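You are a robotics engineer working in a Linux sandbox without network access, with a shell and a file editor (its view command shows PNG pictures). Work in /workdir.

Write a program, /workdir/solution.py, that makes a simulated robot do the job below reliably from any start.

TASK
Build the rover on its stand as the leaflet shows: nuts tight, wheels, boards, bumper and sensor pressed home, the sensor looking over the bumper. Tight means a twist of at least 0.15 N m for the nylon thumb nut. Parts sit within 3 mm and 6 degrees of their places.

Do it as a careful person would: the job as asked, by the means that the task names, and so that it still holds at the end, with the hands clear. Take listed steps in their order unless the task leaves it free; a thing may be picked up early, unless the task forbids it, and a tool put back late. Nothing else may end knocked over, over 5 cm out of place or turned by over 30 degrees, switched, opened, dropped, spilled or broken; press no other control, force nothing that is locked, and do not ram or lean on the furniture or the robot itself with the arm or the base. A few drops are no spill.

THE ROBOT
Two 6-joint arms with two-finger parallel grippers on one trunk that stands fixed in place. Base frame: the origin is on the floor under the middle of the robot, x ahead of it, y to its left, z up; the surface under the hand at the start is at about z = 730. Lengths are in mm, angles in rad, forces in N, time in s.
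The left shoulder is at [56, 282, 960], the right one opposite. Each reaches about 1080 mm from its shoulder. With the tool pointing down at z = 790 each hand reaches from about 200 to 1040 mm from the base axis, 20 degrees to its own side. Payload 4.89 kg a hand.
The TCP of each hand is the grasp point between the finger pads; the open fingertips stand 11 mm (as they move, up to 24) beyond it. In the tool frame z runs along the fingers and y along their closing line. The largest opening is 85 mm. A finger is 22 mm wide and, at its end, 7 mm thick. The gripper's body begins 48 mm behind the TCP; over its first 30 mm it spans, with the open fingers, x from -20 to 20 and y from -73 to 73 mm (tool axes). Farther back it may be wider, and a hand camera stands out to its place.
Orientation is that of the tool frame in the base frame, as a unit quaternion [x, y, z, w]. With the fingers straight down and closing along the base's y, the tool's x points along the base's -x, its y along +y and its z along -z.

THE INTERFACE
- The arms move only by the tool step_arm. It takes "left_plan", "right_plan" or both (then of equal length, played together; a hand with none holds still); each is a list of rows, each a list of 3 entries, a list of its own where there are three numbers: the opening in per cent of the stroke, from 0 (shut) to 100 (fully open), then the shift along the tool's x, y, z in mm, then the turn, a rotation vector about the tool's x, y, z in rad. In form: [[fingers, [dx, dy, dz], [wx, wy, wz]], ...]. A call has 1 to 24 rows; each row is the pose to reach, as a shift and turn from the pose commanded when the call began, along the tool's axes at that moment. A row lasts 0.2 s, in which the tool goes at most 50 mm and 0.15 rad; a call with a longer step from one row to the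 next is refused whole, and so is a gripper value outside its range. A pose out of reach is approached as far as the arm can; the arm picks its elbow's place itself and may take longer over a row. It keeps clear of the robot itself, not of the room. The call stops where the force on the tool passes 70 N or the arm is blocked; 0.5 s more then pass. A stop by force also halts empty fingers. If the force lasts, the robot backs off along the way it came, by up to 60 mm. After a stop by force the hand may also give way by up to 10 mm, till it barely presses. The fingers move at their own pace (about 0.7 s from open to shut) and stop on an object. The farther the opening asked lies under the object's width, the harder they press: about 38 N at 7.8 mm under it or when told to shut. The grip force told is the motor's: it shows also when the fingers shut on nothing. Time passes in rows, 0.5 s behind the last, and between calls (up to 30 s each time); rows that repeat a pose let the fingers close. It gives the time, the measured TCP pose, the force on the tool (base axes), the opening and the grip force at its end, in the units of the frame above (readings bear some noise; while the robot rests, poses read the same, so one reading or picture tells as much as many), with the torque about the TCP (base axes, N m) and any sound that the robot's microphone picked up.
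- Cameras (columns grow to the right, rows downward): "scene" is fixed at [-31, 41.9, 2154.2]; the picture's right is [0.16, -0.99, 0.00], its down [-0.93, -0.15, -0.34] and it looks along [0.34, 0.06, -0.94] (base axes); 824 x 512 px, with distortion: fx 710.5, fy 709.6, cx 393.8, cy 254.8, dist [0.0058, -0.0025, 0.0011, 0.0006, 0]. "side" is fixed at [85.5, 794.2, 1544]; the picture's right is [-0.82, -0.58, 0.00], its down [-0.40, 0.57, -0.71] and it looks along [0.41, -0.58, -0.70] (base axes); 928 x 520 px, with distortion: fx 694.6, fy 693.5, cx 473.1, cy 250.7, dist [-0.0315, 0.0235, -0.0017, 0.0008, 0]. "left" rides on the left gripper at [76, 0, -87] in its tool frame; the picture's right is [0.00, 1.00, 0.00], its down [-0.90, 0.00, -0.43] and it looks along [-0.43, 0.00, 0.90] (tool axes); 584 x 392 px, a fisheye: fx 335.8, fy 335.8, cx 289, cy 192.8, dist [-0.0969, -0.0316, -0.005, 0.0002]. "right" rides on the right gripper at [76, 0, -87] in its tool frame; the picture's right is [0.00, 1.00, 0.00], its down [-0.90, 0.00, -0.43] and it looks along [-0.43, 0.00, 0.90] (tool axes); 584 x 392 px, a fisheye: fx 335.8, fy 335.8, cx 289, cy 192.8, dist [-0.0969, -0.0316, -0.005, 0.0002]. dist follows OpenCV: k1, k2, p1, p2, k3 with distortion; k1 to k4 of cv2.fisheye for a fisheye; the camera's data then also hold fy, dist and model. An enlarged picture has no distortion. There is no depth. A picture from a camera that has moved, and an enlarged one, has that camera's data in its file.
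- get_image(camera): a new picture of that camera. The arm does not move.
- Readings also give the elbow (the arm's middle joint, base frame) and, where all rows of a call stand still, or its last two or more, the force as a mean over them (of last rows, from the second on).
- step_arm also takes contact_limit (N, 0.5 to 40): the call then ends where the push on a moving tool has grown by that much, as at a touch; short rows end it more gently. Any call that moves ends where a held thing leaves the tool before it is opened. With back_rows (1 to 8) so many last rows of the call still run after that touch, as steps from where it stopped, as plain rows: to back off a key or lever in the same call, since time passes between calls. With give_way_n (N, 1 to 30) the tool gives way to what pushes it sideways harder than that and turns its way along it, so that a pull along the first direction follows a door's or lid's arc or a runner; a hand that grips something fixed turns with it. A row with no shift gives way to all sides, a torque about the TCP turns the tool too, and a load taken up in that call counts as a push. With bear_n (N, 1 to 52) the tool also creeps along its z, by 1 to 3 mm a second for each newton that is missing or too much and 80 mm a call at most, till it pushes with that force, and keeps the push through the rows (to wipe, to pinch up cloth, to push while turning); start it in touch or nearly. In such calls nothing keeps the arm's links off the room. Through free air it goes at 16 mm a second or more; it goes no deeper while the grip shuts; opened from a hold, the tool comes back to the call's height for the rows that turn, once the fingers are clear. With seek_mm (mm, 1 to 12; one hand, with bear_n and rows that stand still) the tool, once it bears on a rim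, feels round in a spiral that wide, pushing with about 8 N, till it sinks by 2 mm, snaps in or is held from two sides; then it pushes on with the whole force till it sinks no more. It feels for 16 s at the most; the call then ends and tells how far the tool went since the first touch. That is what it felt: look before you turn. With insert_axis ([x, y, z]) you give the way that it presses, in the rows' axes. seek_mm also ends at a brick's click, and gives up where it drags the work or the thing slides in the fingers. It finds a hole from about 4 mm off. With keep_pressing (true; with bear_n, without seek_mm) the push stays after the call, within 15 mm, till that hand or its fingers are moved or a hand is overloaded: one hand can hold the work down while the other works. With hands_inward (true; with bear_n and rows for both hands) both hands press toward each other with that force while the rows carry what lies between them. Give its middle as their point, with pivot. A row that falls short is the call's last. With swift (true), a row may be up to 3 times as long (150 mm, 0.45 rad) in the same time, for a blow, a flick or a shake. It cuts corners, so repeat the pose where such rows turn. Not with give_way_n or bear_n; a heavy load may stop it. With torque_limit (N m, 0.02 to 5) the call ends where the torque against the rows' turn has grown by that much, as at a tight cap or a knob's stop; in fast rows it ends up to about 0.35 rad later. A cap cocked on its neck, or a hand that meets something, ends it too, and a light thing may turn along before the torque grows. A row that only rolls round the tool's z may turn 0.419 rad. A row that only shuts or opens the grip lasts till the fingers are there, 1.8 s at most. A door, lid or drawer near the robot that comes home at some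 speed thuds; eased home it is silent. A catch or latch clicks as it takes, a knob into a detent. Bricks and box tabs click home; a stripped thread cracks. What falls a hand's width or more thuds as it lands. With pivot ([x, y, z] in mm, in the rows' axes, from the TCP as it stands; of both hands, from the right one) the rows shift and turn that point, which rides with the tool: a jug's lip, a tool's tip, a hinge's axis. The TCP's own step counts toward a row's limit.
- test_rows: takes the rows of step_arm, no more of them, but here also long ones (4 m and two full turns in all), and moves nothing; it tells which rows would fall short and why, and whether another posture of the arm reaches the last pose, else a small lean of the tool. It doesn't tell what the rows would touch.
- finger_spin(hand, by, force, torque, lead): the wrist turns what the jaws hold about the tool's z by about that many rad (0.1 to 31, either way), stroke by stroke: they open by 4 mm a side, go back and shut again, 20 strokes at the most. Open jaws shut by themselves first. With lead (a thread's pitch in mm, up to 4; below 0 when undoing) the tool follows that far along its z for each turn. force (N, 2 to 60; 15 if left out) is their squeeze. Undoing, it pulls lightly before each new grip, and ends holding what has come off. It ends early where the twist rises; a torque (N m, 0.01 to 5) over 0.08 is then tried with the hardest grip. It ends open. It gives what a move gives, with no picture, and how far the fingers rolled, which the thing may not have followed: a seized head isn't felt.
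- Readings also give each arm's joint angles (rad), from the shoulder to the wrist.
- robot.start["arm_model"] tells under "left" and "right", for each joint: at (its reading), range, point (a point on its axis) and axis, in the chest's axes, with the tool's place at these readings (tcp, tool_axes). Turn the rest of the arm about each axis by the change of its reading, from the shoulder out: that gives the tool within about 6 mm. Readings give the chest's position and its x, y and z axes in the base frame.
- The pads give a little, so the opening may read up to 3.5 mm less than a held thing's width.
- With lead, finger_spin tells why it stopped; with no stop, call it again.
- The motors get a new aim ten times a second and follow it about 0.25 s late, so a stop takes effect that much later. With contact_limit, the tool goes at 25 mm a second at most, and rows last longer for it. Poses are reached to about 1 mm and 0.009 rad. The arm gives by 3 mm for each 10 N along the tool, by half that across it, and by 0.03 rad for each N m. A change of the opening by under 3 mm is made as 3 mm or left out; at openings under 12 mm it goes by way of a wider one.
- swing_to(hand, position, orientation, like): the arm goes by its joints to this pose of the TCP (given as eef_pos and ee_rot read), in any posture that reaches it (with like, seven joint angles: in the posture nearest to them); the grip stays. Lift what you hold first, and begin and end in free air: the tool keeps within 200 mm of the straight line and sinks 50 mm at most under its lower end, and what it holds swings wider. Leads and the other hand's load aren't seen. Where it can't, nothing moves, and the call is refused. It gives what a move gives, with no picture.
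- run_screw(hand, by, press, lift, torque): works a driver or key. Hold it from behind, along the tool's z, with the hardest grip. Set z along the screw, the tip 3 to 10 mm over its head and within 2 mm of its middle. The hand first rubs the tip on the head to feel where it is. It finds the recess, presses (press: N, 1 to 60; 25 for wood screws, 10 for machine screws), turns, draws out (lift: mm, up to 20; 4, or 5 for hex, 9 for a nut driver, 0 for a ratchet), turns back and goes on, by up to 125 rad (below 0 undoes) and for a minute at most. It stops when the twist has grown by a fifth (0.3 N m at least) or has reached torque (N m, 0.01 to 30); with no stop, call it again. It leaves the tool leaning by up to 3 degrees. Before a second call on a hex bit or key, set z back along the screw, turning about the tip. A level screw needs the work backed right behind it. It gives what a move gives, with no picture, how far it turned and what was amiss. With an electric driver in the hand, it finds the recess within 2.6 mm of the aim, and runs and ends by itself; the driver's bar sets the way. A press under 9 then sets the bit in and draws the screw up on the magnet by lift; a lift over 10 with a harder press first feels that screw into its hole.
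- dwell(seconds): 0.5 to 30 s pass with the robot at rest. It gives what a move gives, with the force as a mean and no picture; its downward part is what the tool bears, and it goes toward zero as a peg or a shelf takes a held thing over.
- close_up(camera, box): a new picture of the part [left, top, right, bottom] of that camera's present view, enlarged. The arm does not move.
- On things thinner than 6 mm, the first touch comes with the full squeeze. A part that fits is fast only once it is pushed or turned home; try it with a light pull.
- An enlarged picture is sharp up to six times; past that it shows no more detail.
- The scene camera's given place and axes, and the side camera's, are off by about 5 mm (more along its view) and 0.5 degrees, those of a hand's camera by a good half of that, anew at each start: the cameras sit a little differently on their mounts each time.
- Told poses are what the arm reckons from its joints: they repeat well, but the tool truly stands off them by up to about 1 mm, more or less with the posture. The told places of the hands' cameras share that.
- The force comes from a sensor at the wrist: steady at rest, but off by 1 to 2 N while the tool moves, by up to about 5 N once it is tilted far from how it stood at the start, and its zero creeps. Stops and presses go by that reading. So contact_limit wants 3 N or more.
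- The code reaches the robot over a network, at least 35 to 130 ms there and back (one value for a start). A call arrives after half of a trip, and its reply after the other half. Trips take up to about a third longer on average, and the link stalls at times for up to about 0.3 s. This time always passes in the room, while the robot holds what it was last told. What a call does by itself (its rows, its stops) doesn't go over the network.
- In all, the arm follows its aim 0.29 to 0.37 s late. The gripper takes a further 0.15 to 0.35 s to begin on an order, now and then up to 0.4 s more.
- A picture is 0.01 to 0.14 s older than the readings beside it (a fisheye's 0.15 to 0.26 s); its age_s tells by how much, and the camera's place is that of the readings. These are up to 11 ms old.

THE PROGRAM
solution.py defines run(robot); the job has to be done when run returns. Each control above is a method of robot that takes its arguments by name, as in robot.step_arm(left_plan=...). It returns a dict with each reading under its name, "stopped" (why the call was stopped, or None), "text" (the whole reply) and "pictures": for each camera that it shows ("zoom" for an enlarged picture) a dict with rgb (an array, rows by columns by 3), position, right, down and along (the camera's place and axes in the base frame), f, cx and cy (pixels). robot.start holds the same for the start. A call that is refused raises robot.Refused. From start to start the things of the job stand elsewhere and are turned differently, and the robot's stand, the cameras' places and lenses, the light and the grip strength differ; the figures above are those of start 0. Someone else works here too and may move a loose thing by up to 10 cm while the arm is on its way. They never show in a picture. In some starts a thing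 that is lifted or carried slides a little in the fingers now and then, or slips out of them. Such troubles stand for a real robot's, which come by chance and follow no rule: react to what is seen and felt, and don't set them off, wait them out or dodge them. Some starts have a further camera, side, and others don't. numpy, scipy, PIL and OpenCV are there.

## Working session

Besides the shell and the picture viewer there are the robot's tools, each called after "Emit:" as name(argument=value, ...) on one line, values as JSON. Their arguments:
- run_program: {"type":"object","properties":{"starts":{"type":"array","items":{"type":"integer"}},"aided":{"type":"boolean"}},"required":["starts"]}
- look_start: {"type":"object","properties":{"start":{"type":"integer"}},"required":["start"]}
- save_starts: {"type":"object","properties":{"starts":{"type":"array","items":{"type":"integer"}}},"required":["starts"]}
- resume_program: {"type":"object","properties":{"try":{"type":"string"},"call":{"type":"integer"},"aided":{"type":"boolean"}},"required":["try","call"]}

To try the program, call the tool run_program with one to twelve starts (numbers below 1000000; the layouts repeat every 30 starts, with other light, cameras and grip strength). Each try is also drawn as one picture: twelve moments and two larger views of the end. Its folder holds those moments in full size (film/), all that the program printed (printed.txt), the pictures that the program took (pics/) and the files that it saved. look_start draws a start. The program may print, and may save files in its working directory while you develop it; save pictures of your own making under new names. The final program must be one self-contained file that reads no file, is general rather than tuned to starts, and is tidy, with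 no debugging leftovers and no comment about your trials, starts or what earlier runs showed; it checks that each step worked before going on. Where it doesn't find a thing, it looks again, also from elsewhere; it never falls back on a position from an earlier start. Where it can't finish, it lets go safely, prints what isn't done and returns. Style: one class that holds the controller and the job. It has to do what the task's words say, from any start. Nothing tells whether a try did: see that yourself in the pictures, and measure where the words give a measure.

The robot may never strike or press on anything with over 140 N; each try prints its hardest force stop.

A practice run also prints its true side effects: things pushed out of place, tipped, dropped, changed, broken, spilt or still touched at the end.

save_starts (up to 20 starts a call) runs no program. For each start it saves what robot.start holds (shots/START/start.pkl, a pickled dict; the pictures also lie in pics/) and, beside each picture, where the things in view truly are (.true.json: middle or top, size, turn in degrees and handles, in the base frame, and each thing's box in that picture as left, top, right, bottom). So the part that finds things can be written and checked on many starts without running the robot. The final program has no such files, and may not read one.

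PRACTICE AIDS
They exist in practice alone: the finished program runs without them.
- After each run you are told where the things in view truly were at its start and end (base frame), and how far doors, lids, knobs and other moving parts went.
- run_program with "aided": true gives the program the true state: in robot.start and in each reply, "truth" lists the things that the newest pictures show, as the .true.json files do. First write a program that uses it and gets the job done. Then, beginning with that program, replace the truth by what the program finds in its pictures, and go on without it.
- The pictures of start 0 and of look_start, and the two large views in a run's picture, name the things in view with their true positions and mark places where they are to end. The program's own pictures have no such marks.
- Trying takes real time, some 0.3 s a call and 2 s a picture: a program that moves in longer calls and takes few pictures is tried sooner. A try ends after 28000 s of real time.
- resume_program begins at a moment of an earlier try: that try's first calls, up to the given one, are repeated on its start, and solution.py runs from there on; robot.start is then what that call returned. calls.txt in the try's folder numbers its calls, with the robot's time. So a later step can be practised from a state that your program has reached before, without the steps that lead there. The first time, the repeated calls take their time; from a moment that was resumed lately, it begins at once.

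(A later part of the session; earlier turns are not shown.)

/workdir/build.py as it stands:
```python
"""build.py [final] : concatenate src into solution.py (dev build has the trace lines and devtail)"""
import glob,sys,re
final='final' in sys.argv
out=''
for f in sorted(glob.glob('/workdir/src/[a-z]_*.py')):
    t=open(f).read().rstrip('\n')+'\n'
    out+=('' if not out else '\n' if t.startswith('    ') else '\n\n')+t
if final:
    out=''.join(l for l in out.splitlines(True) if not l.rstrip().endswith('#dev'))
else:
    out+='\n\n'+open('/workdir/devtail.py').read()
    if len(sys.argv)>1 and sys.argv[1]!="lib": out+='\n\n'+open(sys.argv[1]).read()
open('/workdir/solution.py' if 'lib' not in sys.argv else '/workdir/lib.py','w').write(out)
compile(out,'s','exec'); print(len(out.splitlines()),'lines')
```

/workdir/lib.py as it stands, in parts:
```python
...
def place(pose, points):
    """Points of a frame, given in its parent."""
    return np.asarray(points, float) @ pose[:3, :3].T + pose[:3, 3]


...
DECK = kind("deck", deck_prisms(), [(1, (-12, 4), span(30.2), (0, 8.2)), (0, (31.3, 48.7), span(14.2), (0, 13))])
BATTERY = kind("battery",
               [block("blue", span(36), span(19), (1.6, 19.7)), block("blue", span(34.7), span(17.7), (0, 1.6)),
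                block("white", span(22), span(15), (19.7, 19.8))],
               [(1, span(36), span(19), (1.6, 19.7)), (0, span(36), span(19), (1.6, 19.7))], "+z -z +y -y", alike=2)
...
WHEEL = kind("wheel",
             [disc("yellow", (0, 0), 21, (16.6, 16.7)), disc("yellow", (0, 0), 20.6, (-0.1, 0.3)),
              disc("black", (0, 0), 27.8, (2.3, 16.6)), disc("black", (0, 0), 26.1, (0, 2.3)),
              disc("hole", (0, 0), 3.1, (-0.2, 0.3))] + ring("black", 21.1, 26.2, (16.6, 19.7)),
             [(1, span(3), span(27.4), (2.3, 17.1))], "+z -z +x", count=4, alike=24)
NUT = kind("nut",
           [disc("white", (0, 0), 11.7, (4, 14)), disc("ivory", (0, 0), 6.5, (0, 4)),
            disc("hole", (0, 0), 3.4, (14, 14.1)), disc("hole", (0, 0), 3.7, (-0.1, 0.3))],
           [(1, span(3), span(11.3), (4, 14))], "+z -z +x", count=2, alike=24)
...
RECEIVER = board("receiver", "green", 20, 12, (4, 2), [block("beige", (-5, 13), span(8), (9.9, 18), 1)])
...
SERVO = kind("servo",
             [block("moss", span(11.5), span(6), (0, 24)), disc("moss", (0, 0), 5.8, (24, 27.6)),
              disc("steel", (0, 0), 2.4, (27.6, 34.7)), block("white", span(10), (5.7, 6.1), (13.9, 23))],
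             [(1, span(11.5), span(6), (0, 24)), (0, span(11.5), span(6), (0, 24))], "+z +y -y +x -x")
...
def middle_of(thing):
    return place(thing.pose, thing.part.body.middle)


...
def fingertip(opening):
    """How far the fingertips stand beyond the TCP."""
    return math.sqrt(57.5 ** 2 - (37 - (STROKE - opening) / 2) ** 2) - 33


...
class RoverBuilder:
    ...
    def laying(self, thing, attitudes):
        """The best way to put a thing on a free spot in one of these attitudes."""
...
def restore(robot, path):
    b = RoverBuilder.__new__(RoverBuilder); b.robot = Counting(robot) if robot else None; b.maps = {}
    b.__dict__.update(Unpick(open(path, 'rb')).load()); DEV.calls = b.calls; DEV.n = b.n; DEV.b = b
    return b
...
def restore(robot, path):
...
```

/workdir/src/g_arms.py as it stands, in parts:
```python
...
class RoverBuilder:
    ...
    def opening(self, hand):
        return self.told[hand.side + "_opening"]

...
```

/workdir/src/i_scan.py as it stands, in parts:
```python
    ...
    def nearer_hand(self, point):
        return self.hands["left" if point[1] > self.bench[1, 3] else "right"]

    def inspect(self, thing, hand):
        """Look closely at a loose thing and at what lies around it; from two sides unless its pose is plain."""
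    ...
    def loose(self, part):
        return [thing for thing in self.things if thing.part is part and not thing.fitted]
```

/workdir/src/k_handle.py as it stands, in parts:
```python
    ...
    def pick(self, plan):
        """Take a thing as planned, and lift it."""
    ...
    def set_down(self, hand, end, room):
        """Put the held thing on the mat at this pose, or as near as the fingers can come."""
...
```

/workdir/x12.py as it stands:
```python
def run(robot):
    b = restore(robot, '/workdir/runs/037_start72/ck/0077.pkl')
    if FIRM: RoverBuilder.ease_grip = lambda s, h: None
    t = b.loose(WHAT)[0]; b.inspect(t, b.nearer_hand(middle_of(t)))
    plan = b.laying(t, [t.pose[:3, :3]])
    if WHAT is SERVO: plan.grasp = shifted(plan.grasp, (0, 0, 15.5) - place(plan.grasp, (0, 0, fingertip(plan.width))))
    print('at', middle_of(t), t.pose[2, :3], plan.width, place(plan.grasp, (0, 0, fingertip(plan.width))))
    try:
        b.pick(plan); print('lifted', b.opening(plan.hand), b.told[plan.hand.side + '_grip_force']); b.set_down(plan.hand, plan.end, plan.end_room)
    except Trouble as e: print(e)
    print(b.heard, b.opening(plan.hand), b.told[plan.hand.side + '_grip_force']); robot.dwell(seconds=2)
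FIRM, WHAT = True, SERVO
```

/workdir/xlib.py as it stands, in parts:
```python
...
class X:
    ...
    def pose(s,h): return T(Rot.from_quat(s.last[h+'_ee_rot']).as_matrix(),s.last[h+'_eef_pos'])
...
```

```bash
cd /workdir && ls runs/037_start72/ck | head -3 && sed -i 's/0077.pkl/0078.pkl/' x12.py && python3 build.py x12.py && cat src/k_handle.py
```

```text
0078.pkl
0103.pkl
0134.pkl
2582 lines
    # ------------------------------------------------------------ picking up and putting down

    def approach(self, plan):
        """Bring the open fingers over a thing, and take a last look at it from there."""
        hand, thing, name = plan.hand, plan.thing, plan.thing.part.name
        trace("PLAN", name, hand.side, "cost", plan.cost, "w", plan.width, "room", plan.room, "at", middle_of(thing).round(), "z", (plan.start @ plan.grasp)[:3, 2], "tip", place(plan.grasp, (0, 0, fingertip(plan.width))), *(("spot" if plan.spot else "shift", plan.end_room, plan.end[:3, 3].round(), (plan.end @ plan.grasp)[:3, 2]) if hasattr(plan, "end") else ("pass" if hasattr(plan, "then") else "pinch",)))  #dev
        thing.pose = plan.start
        grasp = thing.pose @ plan.grasp
        hand.fingers = min(100.0, 100 * (plan.width + 2 * (LEAST_GAP + plan.room - 1)) / STROKE)
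        self.travel(hand, shifted(grasp, HOVER * way_up(grasp)))
        self.settle(hand)
        hand.idle_force = np.array(self.told[hand.side + "_ft_force"])
        view = self.look(hand, middle_of(thing), thing.part.body.radius + 15)
        self.refit(thing, [view] + thing.views)
        thing.pose = untwisted(thing.part, thing.pose, plan.start)
        share = edge_share(thing.part.body, thing.pose, [view], self.bodies(but=thing))
        trace("hover", name, thing.match, share, show(plan.start, thing.pose))  #dev
        if share < 0.7 * SEEN or np.any(apart(thing.pose, plan.start) > np.array([4, 8])):
            raise Trouble(f"the {name} isn't where it was")

    def pick(self, plan):
        """Take a thing as planned, and lift it."""
        hand, thing = plan.hand, plan.thing
        self.failures.append((hand.side, plan.start @ plan.grasp))
        thing.misses += 1
        self.approach(plan)
        self.take(plan)
        self.ease_grip(hand)
        thing.misses = 0
        self.forget(thing)
        if lowest(thing.part, thing.pose) < self.chassis.pose[2, 3] - 6:
            self.draw_out(plan)
        elif thing.part not in (BATTERY, DECK):
            self.try_weight(plan)
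        self.move(hand, shifted(hand.aim, HOVER * EZ))
        self.failures.pop()

    def take(self, plan):
        """Go in round a thing and close the fingers on it."""
        hand, thing, middle = plan.hand, plan.thing, plan.thing.part.body.middle
        self.move(hand, self.aimed(hand, thing.pose @ plan.grasp), stride=5, contact_limit=8)
        if apart(self.tool(hand), thing.pose @ plan.grasp)[0] > 4:
            raise Trouble(f"the arm doesn't reach the {thing.part.name}")
        self.set_fingers(hand, 0)
        trace("gripped", self.opening(hand), plan.width, self.told[hand.side + "_grip_force"], self.told[hand.side + "_ft_force"])  #dev
        if not -4.5 < self.opening(hand) - plan.width < 2.5:
            self.set_fingers(hand, max(plan.width, self.opening(hand)) + 2 * LEAST_GAP)
            raise Trouble(f"the fingers didn't close on the {thing.part.name}")
        hand.load, hand.width, hand.grip = thing, self.opening(hand), inverse(self.tool(hand)) @ thing.pose
        hand.grip[1, 3] += place(inverse(plan.grasp), middle)[1] - place(hand.grip, middle)[1]
        hand.clearest = thing.part.plain

    def ease_grip(self, hand):
        """Hold the load no harder than carrying it takes: a light part would shoot out of a firm grip."""
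        self.set_fingers(hand, hand.width - CARRYING_SQUEEZE)
        trace("eased", self.opening(hand), self.told[hand.side + "_grip_force"])  #dev

    def draw_out(self, plan):
        """Slide the held thing out from under whatever overhangs it, the shortest way."""
        hand, relief = plan.hand, self.relief()
        skin = place(self.tool(hand) @ hand.grip, surface(plan.thing.part.body.prisms, 3))
        cloud = place(self.tool(hand), np.vstack(gripper_points(round(plan.width))))
        if headroom(relief[2], skin) > -MAT_THICKNESS - 2:
            return
        for length in range(4, 70, 4):
            shifts = [length * turn(EZ, a)[:, 0] + 2 * EZ for a in range(0, 360, 15)]
            free = [shift for shift in shifts if headroom(relief[4], skin + shift) > -1
                    and all(headroom(relief[0], cloud + share * shift) > -1 for share in (0.25, 0.5, 0.75, 1))]
            if free:
                shift = max(free, key=lambda shift: shift @ np.sum(free, 0))
                trace("draw", shift)  #dev
                self.move(hand, shifted(hand.aim, 2 * EZ))
                if not self.glide(hand, shifted(hand.aim, shift - 2 * EZ), 3, contact_limit=5):
                    return
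                break
        if headroom(relief[0], place(self.tool(hand) @ hand.grip, plan.thing.part.body.corners)) < -MAT_THICKNESS - 2:
            self.release(hand, plan.room)
            raise Trouble(f"the {plan.thing.part.name} is caught under something")

    def try_weight(self, plan):
        """Lift a thing a little off the rover; if the rover comes with it, it is fast in a place and stays there."""
        hand, thing, start = plan.hand, plan.thing, plan.hand.aim
        self.move(hand, shifted(start, 6 * EZ))
        self.settle(hand)
        trace("weight", hand.idle_force - self.told[hand.side + "_ft_force"])  #dev
        if hand.idle_force[2] - self.told[hand.side + "_ft_force"][2] > 1.8:
            self.move(hand, start)
            self.release(hand, plan.room)
            for spot in itertools.chain(*self.steps):
                vacant = spot.part is thing.part and spot.host.thing and not spot.thing
                if vacant and apart(goal_of(spot), thing.pose)[0] < 9:
                    thing.fitted, spot.thing, spot.done = True, thing, spot.part is not NUT
            raise Trouble(f"the {thing.part.name} is fast on the rover")

    def hand_over(self, giver, plan):
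        """Pass the held thing to the other hand, in mid-air."""
        taker, thing, body = plan.hand, plan.thing, plan.thing.part.body
        self.travel(giver, plan.start @ inverse(giver.grip))
        seen = self.sight_load(giver, self.look_at_load(giver))
        thing.pose = self.tool(giver) @ giver.grip
        held, wanted = (inverse(giver.grip), giver.width), (plan.grasp, plan.width)
        if not seen or apart(thing.pose, plan.start)[0] > 25 or not clear_of(*wanted, *held, 0):
            raise Trouble(f"the {thing.part.name} can't be handed over as it is held")
        taker.fingers = min(100.0, 100 * (plan.width + 2 * LEAST_GAP + 1) / STROKE)
        self.travel(taker, thing.pose @ plan.grasp @ frame(-STAND_OFF * EZ), alone=False)
        try:
            self.move(taker, thing.pose @ plan.grasp @ frame(-HOVER * EZ))
            self.settle(taker)
            view = self.look(taker, middle_of(thing), body.radius + 15)
            pose = fit(body, thing.pose, [view], (3, 2, 1.5, 1, 0.7), spread=HANDED)
            trace("offered", edge_share(body, pose, [view]), show(thing.pose, pose))  #dev
            if not self.holds(giver):
                raise Trouble(f"the {thing.part.name} slipped out of the fingers")
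            thing.pose = untwisted(thing.part, pose, thing.pose)
            self.take(plan)
            giver.load = None
            self.set_fingers(giver, giver.width + 2 * LEAST_GAP + 1)
            self.ease_grip(taker)
        finally:
            empty = giver if taker.load else taker
            self.move(empty, empty.aim @ frame(-20 * EZ), empty.aim @ frame(-STAND_OFF * EZ))

    def aimed(self, hand, target, share=0.5):
        """What to command so that the tool, which stands a little off its aim, comes to this pose."""
        return nudged(target, share * step_between(self.tool(hand), hand.aim))

    def look_at_load(self, hand):
        self.settle(hand)
        body = hand.load.part.body
        return self.look(hand, place(self.tool(hand) @ hand.grip, body.middle), body.radius + 15)

    def sight_load(self, hand, view):
        """Find how the held thing sits in the fingers, where it may have slid; gives whether it shows there."""
        if not self.holds(hand):
            raise Trouble("the load slipped out of the fingers")
        part, tool, pads = hand.load.part, view.tool, frame((0, 0, fingertip(hand.width) - 6))
        expected, tries = tool @ hand.grip, []
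        slides = sorted(itertools.product((-4, 0, 4), (0, 4, 9), (-20, 0, 20)), key=np.linalg.norm)
        for spread, (x, z, degrees) in [(HELD_FAST, (0, 0, 0))] + [(HELD_LOOSELY, slide) for slide in slides]:
            guess = tool @ pads @ frame((x, 0, z), turn(EY, degrees)) @ inverse(pads) @ hand.grip
            pose = fit(part.body, guess, [view], (2.5, 1.5, 1, 0.7, 0.5, 0.4), (), spread, axes=tool[:3, :3])
            pose = untwisted(part, pose, expected)
            doubt = 0.03 * bool(tries) + np.sum(apart(expected, pose) / np.array([80, 300]))
            tries.append((edge_share(part.body, pose, [view]) - doubt, -len(tries), pose))
            if len(tries) > 1 and max(tries)[0] > 0.7:
                break
        share, _, pose = max(tries)
        trace("load", max(tries)[0], -max(tries)[1], len(tries), show(hand.grip, inverse(tool) @ pose))  #dev
        hand.grip, hand.clearest = inverse(tool) @ pose, max(hand.clearest, share)
        return share > 0.75 * hand.clearest

    def release(self, hand, room):
        """Let go of the held thing where it is."""
        thing, hand.load = hand.load, None
        thing.pose, thing.views = self.tool(hand) @ hand.grip, []
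        self.things.append(thing)
        self.set_fingers(hand, hand.width + 2 + 2 * (LEAST_GAP + max(room, 1) - 1))

    def withdraw(self, hand):
        """Take the hand out from among things: back along the way it pushed, if it did, and up.

        An arm that is at a limit of its reach also turns its fingers a little more downward.
        """
        if hand.way_in is not None:
            self.move(hand, shifted(hand.aim, -20 * hand.way_in))
            hand.way_in = None
        along = hand.aim[:3, 2]
        axes = aligning(along, unit(along - 0.25 * hand.cramped * EZ)) @ hand.aim[:3, :3]
        self.move(hand, frame(hand.aim[:3, 3] + HOVER * way_up(hand.aim), axes))

    def set_down(self, hand, end, room):
        """Put the held thing on the mat at this pose, or as near as the fingers can come."""
        thing = hand.load
        self.travel(hand, shifted(end, HOVER * EZ) @ inverse(hand.grip))
        seen = self.sight_load(hand, self.look_at_load(hand))
        tool = end @ inverse(hand.grip)
        self.move(hand, shifted(tool, HOVER * EZ))
        if not self.glide(hand, shifted(tool, 6 * EZ), 5, contact_limit=6):
            self.feel(hand, -8 * EZ, 4)
        if levelled(thing.part, end)[1] > 5:
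            self.tumbled.add(thing.part.name)
        self.release(hand, room)
        if not seen:
            self.forget(thing)
            self.lose(thing.part, middle_of(thing))
        self.withdraw(hand)

    def put_away(self, hand):
        """Put the held thing down on a free spot, whichever way it can rest in the present hold."""
        part = hand.load.part
        ends = self.resting_poses(hand.load, part.rests + [DOWN @ hand.grip[:3, :3]])
        for above in (0, 5, 12, 25):
            tools = frame(above * EZ) @ ends @ inverse(hand.grip)
            costs, rooms = strain(hand.side, self.relief(), tools, np.full(len(ends), hand.width))
            if np.isfinite(costs).any():
                best = np.argmin(costs + [levelled(part, end)[1] / 3 for end in ends])
                return self.set_down(hand, ends[best], rooms[best])
        raise Trouble(f"there is no place to put the {part.name} down")

    # ------------------------------------------------------------ fitting parts

    def feel(self, hand, shift, force):
        """Go slowly till the hand meets something; gives whether it did."""
        stopped = self.glide(hand, shifted(hand.aim, shift), 1.6, contact_limit=force)
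        return bool(stopped)

    def press(self, hand, way, force, seconds=1.6, **options):
        """Bear on what the hand meets along this direction."""
        self.play(hand, [hand.aim] * round(5 * seconds), bear_n=force, insert_axis=(way @ hand.aim[:3, :3]).tolist(),
                  **options)

    def press_home(self, hand, way, forces):
        """Press harder and harder till something snaps or the hand slides on; then take the push off."""
        start = self.tool(hand)[:3, 3]
        for force in forces:
            self.press(hand, way, max(3.0, force - hand.idle_force @ way))
            trace("pressed", force, self.heard, (self.tool(hand)[:3, 3] - start) @ way, self.told[hand.side + "_ft_force"] - hand.idle_force)  #dev
            if "snap" in self.heard or (self.tool(hand)[:3, 3] - start) @ way > 8:
                break
        here = self.tool(hand)
        hand.aim = shifted(here, GIVE * force * (way + (way @ here[:3, 2]) * here[:3, 2]))
        self.play(hand, [here] * 2)

    def hold_down(self, hand):
        """Bear on the battery with shut fingers, so that the stand doesn't slide under a push from the side."""
        tips = self.chassis.pose @ frame((0, 0, BATTERY.body.high[2] + fingertip(0)), turn(EZ, 180) @ DOWN)
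        hand.fingers = 0.0
        self.travel(hand, shifted(tips, 50 * EZ), alone=False)
        self.move(hand, shifted(tips, 8 * EZ))
        self.press(hand, -EZ, 35, 2, keep_pressing=True)
        hand.way_in = -EZ
        trace("holding", show(self.tool(hand), tips), self.told[hand.side + "_ft_force"])  #dev

    def tool_for(self, hand, spot, way_round, short):
        """The tool's pose at which the held thing stands this far short of its place."""
        return shifted(goal_of(spot) @ way_round, -short * push_of(spot)) @ inverse(hand.grip)

    def line_up(self, hand, spot, way_round):
        """Bring the held thing, by sight, to just short of its place."""
        body = spot.part.body
        for short in spot.depth + np.array([5, 1.5, 1.5, 1.5]):
            self.settle(hand)
            middle = (place(self.tool(hand) @ hand.grip, body.middle) + place(goal_of(spot), body.middle)) / 2
            view = self.look(hand, middle, max(55, body.radius + 25))
            seen = self.sight_load(hand, view)
            self.sight_rover([view], spot.host.thing, [(body, view.tool @ hand.grip)])
            trace("off", show(self.tool(hand), self.tool_for(hand, spot, way_round, 0)))  #dev
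            if not seen or not self.has_room(hand, self.tool_for(hand, spot, way_round, spot.early + 2)):
                raise Trouble(f"the {spot.part.name} has slid too far in the fingers")
            hand.idle_force = np.array(self.told[hand.side + "_ft_force"])
            target = self.tool_for(hand, spot, way_round, short)
            off = step_between(self.tool(hand), target)
            self.move(hand, self.aimed(hand, target, 1))
            hand.way_in = push_of(spot)
            sideways, twist = np.linalg.norm(np.cross(off[:3], hand.way_in)), np.degrees(np.linalg.norm(off[3:]))
            if short < spot.depth + 2 and sideways < 1.5 and twist < 1.2:
                break

    def enter(self, hand, spot, way_round):
        """Lead the lined-up thing past the rim of its place; gives whether it went in."""
        def short():
            return (self.tool_for(hand, spot, way_round, 0)[:3, 3] - self.tool(hand)[:3, 3]) @ push

        push = push_of(spot)
        self.feel(hand, push * (4 if spot.early else spot.depth + 3), 3.5 if spot.early else 5)
        trace("in", short(), show(self.tool(hand), self.tool_for(hand, spot, way_round, 0)), self.told[hand.side + "_ft_force"] - hand.idle_force)  #dev
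        for force, options in ((7, {}), (7, {}), (12, {"seek_mm": 2})):
            if short() > spot.entered and not self.heard:
                self.press(hand, push, max(3.0, force - hand.idle_force @ push), **options)
                trace("sought", force, short(), show(self.tool(hand), self.tool_for(hand, spot, way_round, 0)), self.told[hand.side + "_ft_force"] - hand.idle_force)  #dev
        return short() <= spot.entered + 0.5 or "snap" in self.heard

    def poke(self, hand, spot):
        """Press a part home with the tips of the shut fingers."""
        push, body = push_of(spot), spot.part.body
        aside = 3.0 if spot.part is BUMPER else 0.0
        top = 100 * (1 - cast(body, np.array([aside, 0, 100]), np.array([[aside, 0, 0]]))[0][0])
        tips = surface(finger_prisms(0), 1) @ hand.aim[:3, :3].T
        foremost = tips[tips @ push > np.max(tips @ push) - 0.3].mean(0)
        touch = frame(place(goal_of(spot), (aside, 0, top)) - foremost, hand.aim[:3, :3])
        self.move(hand, shifted(hand.aim, -push * max(0, 25 + (hand.aim[:3, 3] - touch[:3, 3]) @ push)))
        self.set_fingers(hand, 0)
        self.move(hand, shifted(touch, -25 * push))
        self.settle(hand)
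        self.move(hand, self.aimed(hand, shifted(touch, -push * (spot.depth + 3)), 1))
        hand.way_in = push
        self.feel(hand, push * (spot.depth + 5), 5)
        trace("poke", show(self.tool(hand), touch))  #dev
        self.press_home(hand, push, (28, 36))
        self.withdraw(hand)

    def seated(self, hand, thing, spot, slack=0.0):
        """Whether the thing is seen in its place, or within `slack` mm more of it; if not at once, from closer by."""
        part, views = thing.part, []
        for toward in (None, (-0.3, 0.4, 1), (-0.3, -0.4, 1)):
            middle = place(goal_of(spot), part.body.middle)
            if toward:
                self.go_to_see(hand, middle, toward - 0.5 * push_of(spot) * [1, 1, 0], 230)
            self.settle(hand)
            views.append(self.look(hand, middle, max(55, part.body.radius + 25)))
            self.sight_rover(views[-1:], spot.host.thing)
            goal = min(goal_of(spot) @ part.turns, key=lambda pose: apart(pose, thing.pose)[1])
            goal = untwisted(part, goal, thing.pose)
            others = self.bodies(but=thing)
            poses = [fit(part.body, start, views, (2, 1.5, 1, 0.7, 0.5), others, spread)
                     for start, spread in ((goal, IN_PLACE), (goal, ROUGHLY), (thing.pose, ROUGHLY))]
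            shares = [edge_share(part.body, pose, views, others) for pose in poses] + np.array([0.06, 0, 0])
            thing.pose = untwisted(part, poses[shares.argmax()], goal)
            trace("check", part.name, shares, show(goal, thing.pose))  #dev
            if shares.max() > part.plain and np.all(apart(goal, thing.pose) < np.array([2.2 + slack, 4 + slack])):
                thing.pose = thing.pose if slack else goal
                return True
        if shares.max() < part.plain:
            self.forget(thing)
            self.lose(part, middle)
        return False

    def insert(self, plan):
        """Put the held thing into its place, make it fast there, and see that it is."""
        hand, thing, spot, push = plan.hand, plan.thing, plan.spot, push_of(plan.spot)
        way_round = inverse(goal_of(spot)) @ shifted(plan.end, spot.early * push)
        self.travel(hand, self.tool_for(hand, spot, way_round, spot.depth + 20))
        self.set_fingers(hand, 0)
        if spot.part is WHEEL:
            self.hold_down(self.other(hand))
        self.heard = ""
        self.failures.append((hand.side, plan.end @ plan.grasp))
        for _ in range(3):
            self.line_up(hand, spot, way_round)
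            if self.enter(hand, spot, way_round):
                break
            self.move(hand, self.tool_for(hand, spot, way_round, spot.depth + 12))
        else:
            raise Trouble(f"the {spot.part.name} doesn't go in")
        if not spot.early:
            self.press_home(hand, push, (18, 23, 28) if spot.snaps else (8,))
        self.release(hand, 1 if spot.early else plan.end_room)
        hand.way_in = None
        self.withdraw(hand)
        for _ in range(2):
            if spot.snaps and "snap" not in self.heard and self.seated(hand, thing, spot, spot.depth):
                self.travel(hand, shifted(self.tool_for(hand, spot, way_round, spot.early), HOVER * EZ), alone=False)
                self.poke(hand, spot)
        if spot.part is WHEEL:
            self.withdraw(self.other(hand))
        if "snap" in self.heard or spot.part is NUT:
            thing.pose = goal_of(spot) @ way_round
        elif spot.snaps or not self.seated(hand, thing, spot):
            raise Trouble(f"the {spot.part.name} isn't home")
        self.failures.pop()
        thing.fitted, spot.thing, spot.done = True, thing, spot.part is not NUT

    # ------------------------------------------------------------ tightening the nuts

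    def unfit(self, spot):
        spot.thing.fitted, spot.thing, spot.done = False, None, False

    def nut_height(self, hand, spot):
        """How far the nut on this stud is seen to stand above the deck."""
        self.settle(hand)
        view = self.look(hand, place(goal_of(spot), NUT.body.middle), 55)
        self.sight_rover([view], spot.host.thing)
        poses = [fit(NUT.body, shifted(goal_of(spot), height * EZ), [view], (1.5, 1, 0.7, 0.5), spread=ON_STUD)
                 for height in range(0, 9, 2)]
        shares = [edge_share(NUT.body, pose, [view]) for pose in poses]
        trace("nut", np.array(shares), np.array([p[2, 3] - goal_of(spot)[2, 3] for p in poses]))  #dev
        height = poses[np.argmax(shares)][2, 3] - goal_of(spot)[2, 3]
        if max(shares) < 0.7 * SEEN or height < -2:
            self.tumbled.add(NUT.name)
            self.unfit(spot)
            raise Trouble("the nut doesn't sit properly on its stud")
        spot.thing.pose = shifted(goal_of(spot), height * EZ)
        return height

    def stroke(self, hand, spot):
        """The longest turn of the fingers round a nut that touches nothing: where it starts, and how far it goes."""
        tools = np.array([frame(place(goal_of(spot), (0, 0, NUT_GRIP)), turn(EZ, a) @ DOWN) for a in range(0, 360, 5)])
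        tools = tools[np.argsort(-posture(hand.side, tools).roll)]
        free = strain(hand.side, self.relief(but=spot.thing), tools, np.full(len(tools), NUT_WIDTH))[0] < 0.4
        runs = [list(run) for clear, run in itertools.groupby(range(len(tools)), free.__getitem__) if clear]
        if not runs:
            raise Trouble("there is no room to turn the nut")
        run = max(runs, key=len)[:20]
        return tools[run[0], :3, :3], np.radians(5 * (len(run) - 1))

    def twist(self, hand, by, firm):
        """One stroke on the nut between the open fingers, and back; gives whether it met resistance, and the twist."""
        def rolled(angles):
            return [start @ frame((0, 0, NUT_PITCH * a / (2 * np.pi)), turn(EZ, np.degrees(a))) for a in angles]

        start, idle, twist = hand.aim, self.told[hand.side + "_moment"], 0.0
        hand.fingers, pace, limit = (0.0, 0.055, 0.13) if firm else (100 * (NUT_WIDTH - 4.5) / STROKE, 0.2, 0.1)
        stopped = self.play(hand, [start] + rolled(np.arange(pace, by, pace)[:23]), torque_limit=limit)
        turned = step_between(start, hand.aim)[3:] @ start[:3, 2]
        while firm and stopped and twist < NUT_TORQUE and turned + 0.04 < by:
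            turned += 0.04
            self.play(hand, rolled([turned] * 3))
            twist = np.subtract(idle, self.told[hand.side + "_moment"]) @ start[:3, 2]
            trace("twist", turned, twist, self.opening(hand), self.told[hand.side + "_grip_force"], self.told[hand.side + "_ft_force"])  #dev
        gripped = abs(self.opening(hand) - NUT_WIDTH) < 3
        hand.fingers = 100 * (NUT_WIDTH + 2 * LEAST_GAP + 1) / STROKE
        self.play(hand, [hand.aim] * 3 + rolled(np.linspace(turned, 0, 7)[1:]))
        if not gripped:
            raise Trouble("the fingers didn't close on the nut")
        return bool(stopped), twist

    def tighten(self, spot):
        """Run a nut down its stud with a light grip, then tighten it slowly with a firm one."""
        def fingers_at(height):
            return frame(place(goal_of(spot), (0, 0, NUT_GRIP + height)), axes)

        hand = self.nearer_hand(goal_of(spot)[:3, 3])
        axes, by = self.stroke(hand, spot)
        hand.fingers = 100 * (NUT_WIDTH + 2 * LEAST_GAP + 1) / STROKE
        self.travel(hand, fingers_at(HOVER))
        heights, resists = [], False
        while len(heights) < 4 or heights[-1] < heights[-4] - 0.7:
            heights.append(self.nut_height(hand, spot))
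            self.move(hand, self.aimed(hand, fingers_at(max(0, heights[-1] - 0.5))), stride=5, contact_limit=8)
            for _ in range(5):
                resists, twist = self.twist(hand, by, resists or heights[-1] < 1.5)
                if twist >= NUT_TORQUE:
                    if self.nut_height(hand, spot) > 1.5:
                        raise Trouble("the nut jams on its stud")
                    spot.done = True
                    return self.withdraw(hand)
        if heights[-1] > 4:
            self.unfit(spot)
        raise Trouble("the nut doesn't come tight")
```

```bash
cd /workdir && cat src/l_job.py src/g_arms.py
```

```text
    # ------------------------------------------------------------ the job

    def advance(self, spots):
        """One move toward filling one of these places: the part goes in, or is laid so that it can."""
        part = spots[0].part
        things = self.seek(part)
        if not things:
            return self.uncover(part)
        plan = self.plan(things, spots)
        thing = plan.thing if np.isfinite(plan.cost) else things[0]
        central = np.isfinite(plan.cost) and abs(middle_of(thing)[1] - self.bench[1, 3]) < 250
        self.inspect(thing, plan.hand if central else self.nearer_hand(middle_of(thing)))
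        if not self.carry_out(self.plan([thing], spots)) and not self.free(thing):
            raise Trouble(f"there is no way to hold the {part.name}")

    def carry_out(self, plan):
        """Move a thing as planned; gives whether there was a way to."""
        if not np.isfinite(plan.cost):
            return False
        self.pick(plan)
        if plan.then:
            self.hand_over(plan.hand, plan.then)
            plan = plan.then
        if plan.spot:
            self.insert(plan)
        else:
            self.set_down(plan.hand, plan.end, plan.end_room)
        return True

    def near_rover(self, thing, margin, shift=(0, 0, 0)):
        """Whether a loose thing on the mat comes this near to the rover, or would if the rover were shifted."""
        x, y, z = (place(inverse(self.chassis.pose) @ thing.pose, thing.part.body.hull) - shift).T
        return not thing.fitted and z.min() < -6 and np.any((np.abs(x - 8) < 107 + margin) & (np.abs(y) < 79 + margin))

    def free(self, thing):
        """Bring a thing that offers no proper hold into the open; gives whether there was a way."""
        if self.near_rover(thing, 18):
            self.make_room(thing.part, middle_of(thing))
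            return True
        plan = self.pinching(thing)
        if np.isfinite(plan.cost):
            self.tumbled.add(thing.part.name)
            self.pick(plan)
            self.put_away(plan.hand)
        return np.isfinite(plan.cost)

    def uncover(self, part):
        """A part that shows nowhere may lie under the rover or lean on it: slide the stand off its place, or back."""
        self.searches += 1
        if self.searches > MOST_SEARCHES or self.last_trace is None:
            raise GivingUp(f"the {part.name} is nowhere to be seen")
        away = self.chassis.pose[:3, 3] - self.bench[:3, 3]
        far = np.linalg.norm(away) > 15
        self.make_room(part, self.chassis.pose[:3, 3] + 120 * unit(away) if far else self.last_trace)

    def make_room(self, part, point):
        """Slide the stand away from a point where a part may lie against it; the part has to be found anew."""
        x, y, _ = place(inverse(self.chassis.pose), point)
        if abs(y) > 35 or abs(x - 8) < 100:
            self.shunt(-np.copysign(40, y) * EY)
        else:
            self.shunt((-22 if x > 0 else 40) * EX)
        for thing in self.loose(part):
            if np.linalg.norm(middle_of(thing) - point) < 5:
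                self.forget(thing)
        self.lose(part, point)

    def shunt(self, by):
        """Slide the stand along one of its own axes with the shut fingertips, once its way is clear."""
        for thing in list(self.things):
            ahead = place(inverse(self.chassis.pose), middle_of(thing)) @ by > 0
            if ahead and self.knows(thing) and self.near_rover(thing, 12, by):
                self.lay_aside(thing)
        way, length = self.chassis.pose[:3, :3] @ unit(by), np.linalg.norm(by)
        start = -unit(by) * (14 + np.max(-STAND.corners @ unit(by))) + EZ * (fingertip(0) - 7)
        tools = np.array([self.chassis.pose @ frame(start + aside * np.cross(EZ, unit(by)), turn(EZ, yaw) @ DOWN)
                          for aside in (0, -8, 8, -18, 18) for yaw in (0, 90, 180, 270)])
        hand = self.nearer_hand(tools[0, :3, 3])
        costs = (strain(hand.side, self.relief(), tools, np.zeros(len(tools)))[0] + np.arange(len(tools)) // 4
                 + np.abs(tools[:, :3, 0] @ way) / 2 + self.misgivings(hand.side, tools))
        if not np.isfinite(costs.min()):
            raise Trouble("there is no way to push the stand")
        tool, hand.fingers = tools[costs.argmin()], 0.0
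        trace("SHUNT", by, hand.side, costs.argmin(), costs.min())  #dev
        self.failures.append((hand.side, tool))
        self.travel(hand, shifted(tool, 70 * EZ))
        self.move(hand, tool, stride=5, contact_limit=5)
        self.failures.pop()
        self.rover_in_doubt, hand.way_in = True, way
        self.move(hand, shifted(tool, (length + 8) * way), stride=4, contact_limit=30)
        trace("shunted", self.told[hand.side + "_ft_force"])  #dev
        self.shift_rover(shifted(self.landmark().pose, length * way))
        self.withdraw(hand)
        self.find_rover(hand)

    def put_stand_back(self):
        for axis in (EX, EY):
            off = place(inverse(self.chassis.pose), self.bench[:3, 3]) @ axis
            if abs(off) > 15:
                self.shunt(off * axis)

    def in_the_way(self, thing, wanted):
        """Whether a loose thing lies on the rover or, when the wheels are wanted, where they need room."""
        x, y, z = place(inverse(self.chassis.pose) @ thing.pose, thing.part.body.hull).T
        width = 70 * (z > -3)
        if wanted is WHEEL and thing.part is not WHEEL:
            width = np.where(z > 13 - STAND_HEIGHT, 125, 92)
        return not thing.fitted and not thing.stays and np.any((np.abs(x) < 115) & (np.abs(y) < width))

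    def lay_aside(self, thing):
        """Put a thing on a free spot, as it lies or else upright; gives whether there was a way to."""
        self.inspect(thing, self.nearer_hand(middle_of(thing)))
        return (self.carry_out(self.laying(thing, [levelled(thing.part, thing.pose)[0][:3, :3]]))
                or self.carry_out(self.righting(thing)))

    def move_aside(self, thing):
        thing.stays = not self.lay_aside(thing) and not self.free(thing)

    def recover(self):
        """After a trouble: both hands clear and empty, and the rover found again."""
        for hand in sorted(self.hands.values(), key=lambda hand: hand.load is None):
            self.settle(hand)
            if not self.holds(hand) and hand.way_in is None and 5 < self.opening(hand) and hand.fingers == 0:
                self.set_fingers(hand, self.opening(hand) + 2 * LEAST_GAP)
            if hand.cramped or hand.aim[2, 3] < TABLE + 200:
                self.withdraw(hand)
        for hand in self.hands.values():
            if hand.load:
                self.put_away(hand)
        if self.steps and self.rover_in_doubt:
            self.find_rover(min(self.hands.values(), key=lambda hand: apart(hand.aim, self.bench)[0]))

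    def attempt(self, action, *arguments):
        """Try one action, and clear up first if the last one went wrong; gives whether it worked."""
        try:
            if self.upset:
                self.recover()
                self.upset = False
            else:
                action(*arguments)
                return True
        except (Trouble, self.robot.Refused, ValueError, LookupError, ArithmeticError, cv2.error) as trouble:
            print(f"Trouble: {trouble}")
            trace("TROUBLE", trouble, "" if isinstance(trouble, Trouble) else traceback.format_exc())  #dev
            self.upset, self.troubles = True, self.troubles + 1
            if self.troubles > MOST_TROUBLES:
                raise GivingUp("too much has gone wrong") from trouble
        return False

    def do_step(self, spots):
        """Fill all places of one step of the leaflet."""
        self.troubles = self.searches = 0
        for _ in range(8 * len(spots) + 3 * MOST_TROUBLES):
            if all(spot.done for spot in spots):
                return
            slack = [spot for spot in spots if spot.thing and not spot.done]
            hindering = [thing for thing in self.things if self.in_the_way(thing, spots[0].part)]
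            self.lost = [(part, point) for part, point in self.lost if self.missing(part)]
            if self.lost:
                self.attempt(self.track_down)
            elif hindering:
                self.attempt(self.move_aside, hindering[0])
            elif slack:
                self.attempt(self.tighten, slack[0])
            else:
                self.attempt(self.advance, [spot for spot in spots if not spot.done])
            checkpoint(self, "move")  #dev
        raise GivingUp(f"the {spots[0].part.name} can't be brought into its place")

    def reseat(self, stand):
        """Take the rover by its middle board, slide it between the fences of the stand and press it down."""
        thing = next(thing for thing in self.things if thing.part is CONTROLLER)
        takings = {side: self.holding(side, thing, [thing.pose]) for side in SIDES}
        plan = min((self.transfer(side, thing, taking, taking) for side, taking in takings.items()),
                   key=lambda plan: plan.cost)
        if not np.isfinite(plan.cost):
            raise Trouble("there is no way to hold the rover")
        hand, change = plan.hand, stand @ inverse(self.chassis.pose)
        self.approach(plan)
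        self.take(plan)
        hand.load, self.rover_in_doubt, end = None, True, change @ hand.aim
        self.move(hand, shifted(end, EZ * (hand.aim[2, 3] - end[2, 3])), stride=1)
        self.press_home(hand, -EZ, (8,))
        self.set_fingers(hand, plan.width + 2 + 2 * LEAST_GAP)
        self.shift_rover(change @ self.landmark().pose)
        self.withdraw(hand)

    def look_over(self):
        """A last look at the rover from both sides; parts that don't show in their places count as not done."""
        views = []
        for hand in self.hands.values():
            middle = place(self.chassis.pose, (0, 0, 25))
            self.go_to_see(hand, middle, (-0.35, 0.6 * SIDES[hand.side], 1), 270)
            views.append(self.look(hand, middle, 135))
        self.sight_rover(views)
        stand, share = self.sight_stand(views)
        trace("stand", share, show(self.chassis.pose, stand))  #dev
        if share > SEEN and np.any(apart(stand, self.chassis.pose) > np.array([2.2, 4])):
            self.reseat(stand)
            raise Trouble("the chassis lay askew on its stand")
        for spot in itertools.chain(*self.steps[2:]):
            thing, others = spot.thing, self.bodies(but=spot.thing)
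            pose = fit(spot.part.body, thing.pose, views, (1.5, 1, 0.7), others, IN_PLACE)
            trace("last", spot.part.name, edge_share(spot.part.body, pose, views, others), show(thing.pose, pose))  #dev
            if edge_share(spot.part.body, pose, views, others) < 0.7 * SEEN:
                spot.done = False

    def finish(self):
        """Leave the table with empty hands."""
        self.troubles = 0
        while not self.attempt(lambda: [self.park(hand) for hand in self.hands.values()]):
            pass

    def build(self):
        try:
            for stage in (self.survey, self.take_stock):
                while not self.attempt(stage):
                    pass
            checkpoint(self, "survey")  #dev
            self.assemble()
        except GivingUp as reason:
            print(f"Stopped: {reason}")
        with contextlib.suppress(GivingUp):
            self.finish()
        undone = [spot.part.name for spot in itertools.chain(*self.steps) if not spot.done]
        print("The rover is built." if self.steps and not undone else f"Not done: {', '.join(undone) or 'everything'}")

    def assemble(self):
        for spots in self.steps:
            self.do_step(spots)
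        for stage in (self.put_stand_back, self.look_over):
            while not self.attempt(stage):
                pass


def run(robot):
    RoverBuilder(robot).build()
# ---------------------------------------------------------------- the job

SEEN, TABLE_RIM = 0.45, 60
LOOK_HEIGHT, HOVER, TOUCH_DENT = 400.0, 40.0, 0.3
GIVE = 0.15  # mm that the arm yields to each newton across the tool; along it, twice that
NUT_TORQUE, NUT_PITCH, NUT_WIDTH = 0.22, 1.0, 23.4
NUT_GRIP = 5.5 + fingertip(NUT_WIDTH)  # the height of the TCP over the nut's foot
CARRYING_SQUEEZE = 3.5  # mm under a thing's width, for less than half of the full force
MOST_TROUBLES, MOST_SEARCHES, HANDING_OVER = 24, 3, 8.0


class Trouble(Exception):
    """Something didn't go as planned; the step may be tried again."""


class GivingUp(Exception):
    """The job can't be finished."""


def thing_at(part, pose):
    return Record(part=part, pose=pose, match=0.0, fitted=False, stays=False, misses=0, views=[])


def slot(part, host, origin, depth, lean, axes=np.eye(3), early=0.0, entered=3.0):
    """A place on the rover, in the frame of the part that takes it.

    The part goes in against that frame's z, `depth` mm deep; the hand may lean by `lean` degrees from that way.
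    Where the fingers can't follow all the way, they let go `early` mm before it is home, and it drops in.
    Within `entered` mm of home it is past the rim.
    """
    return Record(part=part, host=host, pose=frame(origin, axes), depth=depth, lean=lean, early=early, entered=entered,
                  snaps=part in (WHEEL, CONTROLLER, RECEIVER, DRIVER, SENSOR, BUMPER), thing=None, done=False)


def leaflet_steps(chassis):
    """The places of the parts, step by step as the leaflet shows them."""
    base = Record(thing=chassis)
    motors = [slot(MOTOR, base, (43 * s, 36 * t, 11), 10, 46, np.column_stack([s * EX, -s * t * EZ, t * EY]))
              for s in (1, -1) for t in (1, -1)]
    deck = slot(DECK, base, (0, 0, 26.3), 11.7, 16)
    servo = slot(SERVO, deck, (40, 0, 0), 13, 31, turn(EZ, -90))
    return [[slot(BATTERY, base, (0, 0, 0), 6.2, 31)],
            motors,
            [slot(WHEEL, motor, (21, 0, 23.2), 9.5, 46) for motor in motors],
            [deck],
            [slot(NUT, deck, (72 * s, 0, 0), 9.2, 1, entered=7.2) for s in (1, -1)],
            [slot(CONTROLLER, deck, (-4, 0, 0), 8.2, 16, turn(EZ, 90), entered=4.5)],
            [slot(RECEIVER, deck, (-47, 31, 0), 8.2, 16, turn(EZ, 180), entered=4.5)],
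            [slot(DRIVER, deck, (-45, -30, 0), 8.2, 16, turn(EZ, 180), entered=4.5)],
            [servo],
            [slot(SENSOR, servo, (0, 0, 27.6), 7.1, 31, turn(EZ, 90))],
            [slot(BUMPER, base, (97, 0, 0), 12.2, 31, early=12.2, entered=12.2)]]


def goal_of(spot):
    return spot.host.thing.pose @ spot.pose


def push_of(spot):
    return -spot.host.thing.pose[:3, 2]


class RoverBuilder:
    """Drives the two arms and their cameras, and builds the rover."""

    def __init__(self, robot):
        self.robot, self.told, self.heard = robot, dict(robot.start), ""
        self.bench, self.chassis, self.things, self.steps, self.maps = None, None, [], [], {}
        self.lost, self.last_trace, self.false_leads, self.failures = [], None, [], []
        self.tumbled, self.faint = set(), set()
        self.rover_in_doubt, self.upset, self.troubles, self.searches = False, False, 0, 0
        self.hands = {}
        for side in SIDES:
            hand = Record(side=side, lens=robot.start["pictures"][side], offset=np.zeros(3), eye=np.eye(4),
                          gain=np.ones(3, np.float32), fingers=100.0, load=None, grip=None, width=0.0, way_in=None,
                          cramped=False, clearest=0.0, idle_force=np.zeros(3))
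            hand.aim = self.tool(hand)
            hand.mount = inverse(hand.aim) @ camera_pose(hand.lens)
            self.hands[side] = hand

    # ------------------------------------------------------------ moving the arms

    def ask(self, control, **arguments):
        reply = getattr(self.robot, control)(**arguments)
        self.told.update(reply)
        self.heard += reply.get("heard") or ""
        return reply

    def tool(self, hand):
        axes = Rotation.from_quat(self.told[hand.side + "_ee_rot"]).as_matrix()
        return frame(self.told[hand.side + "_eef_pos"] + hand.offset, axes)

    def opening(self, hand):
        return self.told[hand.side + "_opening"]

    def holds(self, hand):
        """Whether the hand still has a load; one that has gone is noted as lost."""
        slack = self.told[hand.side + "_grip_force"] < 3
        if hand.load and (slack or abs(self.opening(hand) - hand.width) > 0.4 * hand.width):
            self.lose(hand.load.part, place(self.tool(hand) @ hand.grip, hand.load.part.body.middle))
            hand.load = None
        return hand.load is not None

    def lose(self, part, point):
        """Note that a part has fallen near this point, and may lie any way."""
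        self.lost.append((part, point))
        self.tumbled.add(part.name)

    def play(self, hand, poses, **options):
        """One call that takes the tool through these poses; gives why it was stopped, if it was."""
        rows = [[hand.fingers, step[:3, 3].tolist(), Rotation.from_matrix(step[:3, :3]).as_rotvec().tolist()]
                for step in inverse(hand.aim) @ np.array(poses)]
        reply = self.ask("step_arm", **{hand.side + "_plan": rows}, **options)
        miss = np.max(apart(poses[-1], self.tool(hand)) / np.array([5, 3]))
        hand.cramped = "out of reach" in reply["text"]
        hand.aim = self.tool(hand) if reply["stopped"] or "bear_n" in options or miss > 1 else poses[-1]
        if reply["stopped"] and "as much as was asked" not in reply["stopped"] or miss > 1 and not options: trace("STOP", str(reply["stopped"])[:110], np.array(apart(poses[-1], self.tool(hand))))  #dev
        if hand.load and "left the tool" in (reply["stopped"] or ""):
            self.ask("dwell", seconds=1.5)
            if not self.holds(hand):
                raise Trouble(f"the {self.lost[-1][0].name} slipped out of the fingers")
        return reply["stopped"] or ("it fell far short" if miss > 6 else None)

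    def glide(self, hand, target, stride=46.0, **options):
        """A straight move that starts and ends gently; gives why it was stopped, if it was."""
        start = hand.aim
        rows = max(apart(start, target)[0] / stride, route(hand.side, start, target, [1])[1] / 0.135)
        legs = int(rows // 19) + 1
        count = int(np.ceil(rows / legs)) + 2 + (rows > 0.3)
        pace = np.minimum(3, np.minimum(np.arange(count), np.arange(count)[::-1]) + 1)
        for leg in range(legs):
            stopped = self.play(hand, route(hand.side, start, target, (leg + np.cumsum(pace) / pace.sum()) / legs)[0],
                                **options)
            if stopped:
                return stopped
        return None

    def move(self, hand, *targets, **options):
        for target in targets:
            if max(apart(hand.aim, target)) > 0.05:
                stopped = self.glide(hand, target, **options)
                if stopped:
                    raise Trouble(f"the {hand.side} arm was stopped ({stopped})")

    def settle(self, hand):
        """Wait till the arm is at rest."""
        self.ask("dwell", seconds=0.5)
        if np.any(apart(hand.aim, self.tool(hand)) > np.array([1.2, 0.7])):
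            hand.aim = self.tool(hand)

    def set_fingers(self, hand, opening):
        hand.fingers = float(np.clip(100 * opening / STROKE, 0, 100))
        self.play(hand, [hand.aim] * 2)

    def lift_needed(self, hand, path):
        """How far a path of tool poses has to be raised to pass well over everything."""
        relief, openings = self.relief(), (self.opening(hand), hand.fingers * STROKE / 100)
        cloud = np.vstack([points for opening in openings for points in gripper_points(round(opening))])
        if hand.load:
            cloud = np.vstack([cloud, place(hand.grip, surface(hand.load.part.body.prisms, 6))])
        return max(12 - cloud_headroom(relief[8], path, cloud[::2].astype(np.float32)).min(),
                   70 - headroom(relief[60], posture(hand.side, path).places).min())

    def has_room(self, hand, tool):
        """Whether the hand, as far open as it is, can stand at this pose without touching anything."""
        opening = self.opening(hand)
        cloud = np.vstack([surface(finger_prisms(opening, more=-0.5), 3), gripper_points(round(opening))[1]])
        return headroom(self.relief()[0], place(tool, cloud)) > 0 and posture(hand.side, tool[None]).margin[0] > -0.15

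    def other(self, hand):
        return self.hands["left" if hand.side == "right" else "right"]

    def travel(self, hand, target, alone=True):
        """Take the hand to a pose over all that stands on the table; if `alone`, the other arm makes way first."""
        def through(*poses):
            return np.vstack([route(hand.side, a, b, np.linspace(0, 1, 25 + int(apart(a, b)[0] / 10)))[0]
                              for a, b in zip(poses, poses[1:])])

        def raised(pose, z):
            return shifted(pose, EZ * max(0, z - pose[2, 3]))

        if alone:
            self.park(self.other(hand))
        between = frame((hand.aim[:3, 3] + target[:3, 3]) / 2, DOWN)
        for stops in ([hand.aim, target], [hand.aim, between, target]):
            if self.lift_needed(hand, through(*stops)) > 0:
                height = self.lift_needed(hand, through(*[shifted(p, -EZ * p[2, 3]) for p in stops]))
                stops = [hand.aim] + [raised(p, height) for p in stops] + [target]
            if posture(hand.side, through(*stops)).margin.min() > -0.05:
                break
        self.move(hand, *stops[1:])

    def park(self, hand):
        """Draw an arm back to its own side."""
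        rest = frame((430, 480 * SIDES[hand.side], TABLE + LOOK_HEIGHT), DOWN)
        if apart(hand.aim, rest)[0] > 20:
            height = max(hand.aim[2, 3], TABLE + 200)
            if self.bench is not None:
                path = route(hand.side, hand.aim, rest, np.linspace(0, 1, 80))[0]
                path[:, 2, 3] = 0
                height = max(hand.aim[2, 3], self.lift_needed(hand, path))
            self.move(hand, shifted(hand.aim, EZ * (height - hand.aim[2, 3])),
                      shifted(rest, EZ * max(0, height - rest[2, 3])), rest)
```

Emit:
resume_program(try="037_start72", call=78)

```text
start 72: the program ran to its end; ended at 217 s after 26 calls; force stops 0; side effects: none; picture: runs/040_start72/film.png
truly, at the start (base frame, mm): battery pack middle [532.0, -249.0, 751.0], turned 2.0 degrees; gear motor middle [593.0, 312.0, 753.0], turned 67.0 degrees; gear motor middle [776.0, 309.0, 753.0], turned 79.0 degrees; gear motor middle [692.0, 283.0, 757.0], turned -178.0 degrees; gear motor middle [498.0, 197.0, 757.0], turned -8.0 degrees; top deck middle [708.0, 90.0, 749.0], turned -92.0 degrees; head servo middle [510.0, -15.0, 758.0], turned 42.0 degrees; rover wheel middle [574.0, -340.0, 751.0], turned -90.0 degrees; rover wheel middle [532.0, -445.0, 751.0], turned -122.0 degrees; rover wheel middle [748.0, -359.0, 751.0], turned 107.0 degrees; rover wheel middle [836.0, -408.0, 747.0], turned -1.0 degrees; nylon thumb nut middle [833.0, 212.0, 741.0], turned 91.0 degrees; nylon thumb nut middle [636.0, -15.0, 748.0], turned 5.0 degrees; drive controller middle [654.0, -421.0, 748.0], turned -124.0 degrees; motor driver board middle [738.0, -433.0, 752.0], turned -54.0 degrees; remote receiver middle [629.0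, -237.0, 750.0], turned 131.0 degrees
truly, at the end (base frame, mm): battery pack middle [532.0, -249.0, 751.0], turned 2.0 degrees; gear motor middle [593.0, 312.0, 753.0], turned 67.0 degrees; gear motor middle [776.0, 309.0, 753.0], turned 79.0 degrees; gear motor middle [692.0, 283.0, 757.0], turned -178.0 degrees; gear motor middle [498.0, 197.0, 757.0], turned -8.0 degrees; top deck middle [708.0, 90.0, 749.0], turned -92.0 degrees; head servo middle [557.0, 77.0, 758.0], turned -108.0 degrees; rover wheel middle [574.0, -340.0, 751.0], turned -90.0 degrees; rover wheel middle [532.0, -445.0, 751.0], turned -122.0 degrees; rover wheel middle [748.0, -359.0, 751.0], turned 107.0 degrees; rover wheel middle [836.0, -408.0, 747.0], turned -1.0 degrees; nylon thumb nut middle [833.0, 212.0, 741.0], turned 91.0 degrees; nylon thumb nut middle [636.0, -15.0, 748.0], turned 5.0 degrees; drive controller middle [654.0, -421.0, 748.0], turned -124.0 degrees; motor driver board middle [738.0, -433.0, 752.0], turned -54.0 degrees; remote receiver middle [629.0, -237.0, 750.0], turned 131.0 degrees
at [509.56 -15.38 759.59] [-0.01  0.01  1.  ] 12.0 [ 0.   0.  15.5]
lifted 12.0 35.5
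 23.9 0.0
```

```bash
cd /workdir && cat > x12.py <<'E'
def run(robot):
    b = restore(robot, '/workdir/runs/037_start72/ck/0078.pkl')
    for WHAT in (SERVO, NUT, WHEEL, RECEIVER, BATTERY, DECK):
      try:
        t = b.loose(WHAT)[0]; b.inspect(t, b.nearer_hand(middle_of(t)))
        plan = b.laying(t, [t.pose[:3, :3]])
        print(WHAT.name, 'at', middle_of(t), t.pose[2, :3], plan.width, place(plan.grasp, (0, 0, fingertip(plan.width))))
        b.pick(plan); print('lifted', plan.hand.width, b.opening(plan.hand), b.told[plan.hand.side + '_grip_force']); b.set_down(plan.hand, plan.end, plan.end_room)
      except Exception as e: print(repr(e))
    robot.dwell(seconds=2)
E
python3 build.py x12.py
```

```text
2580 lines
```

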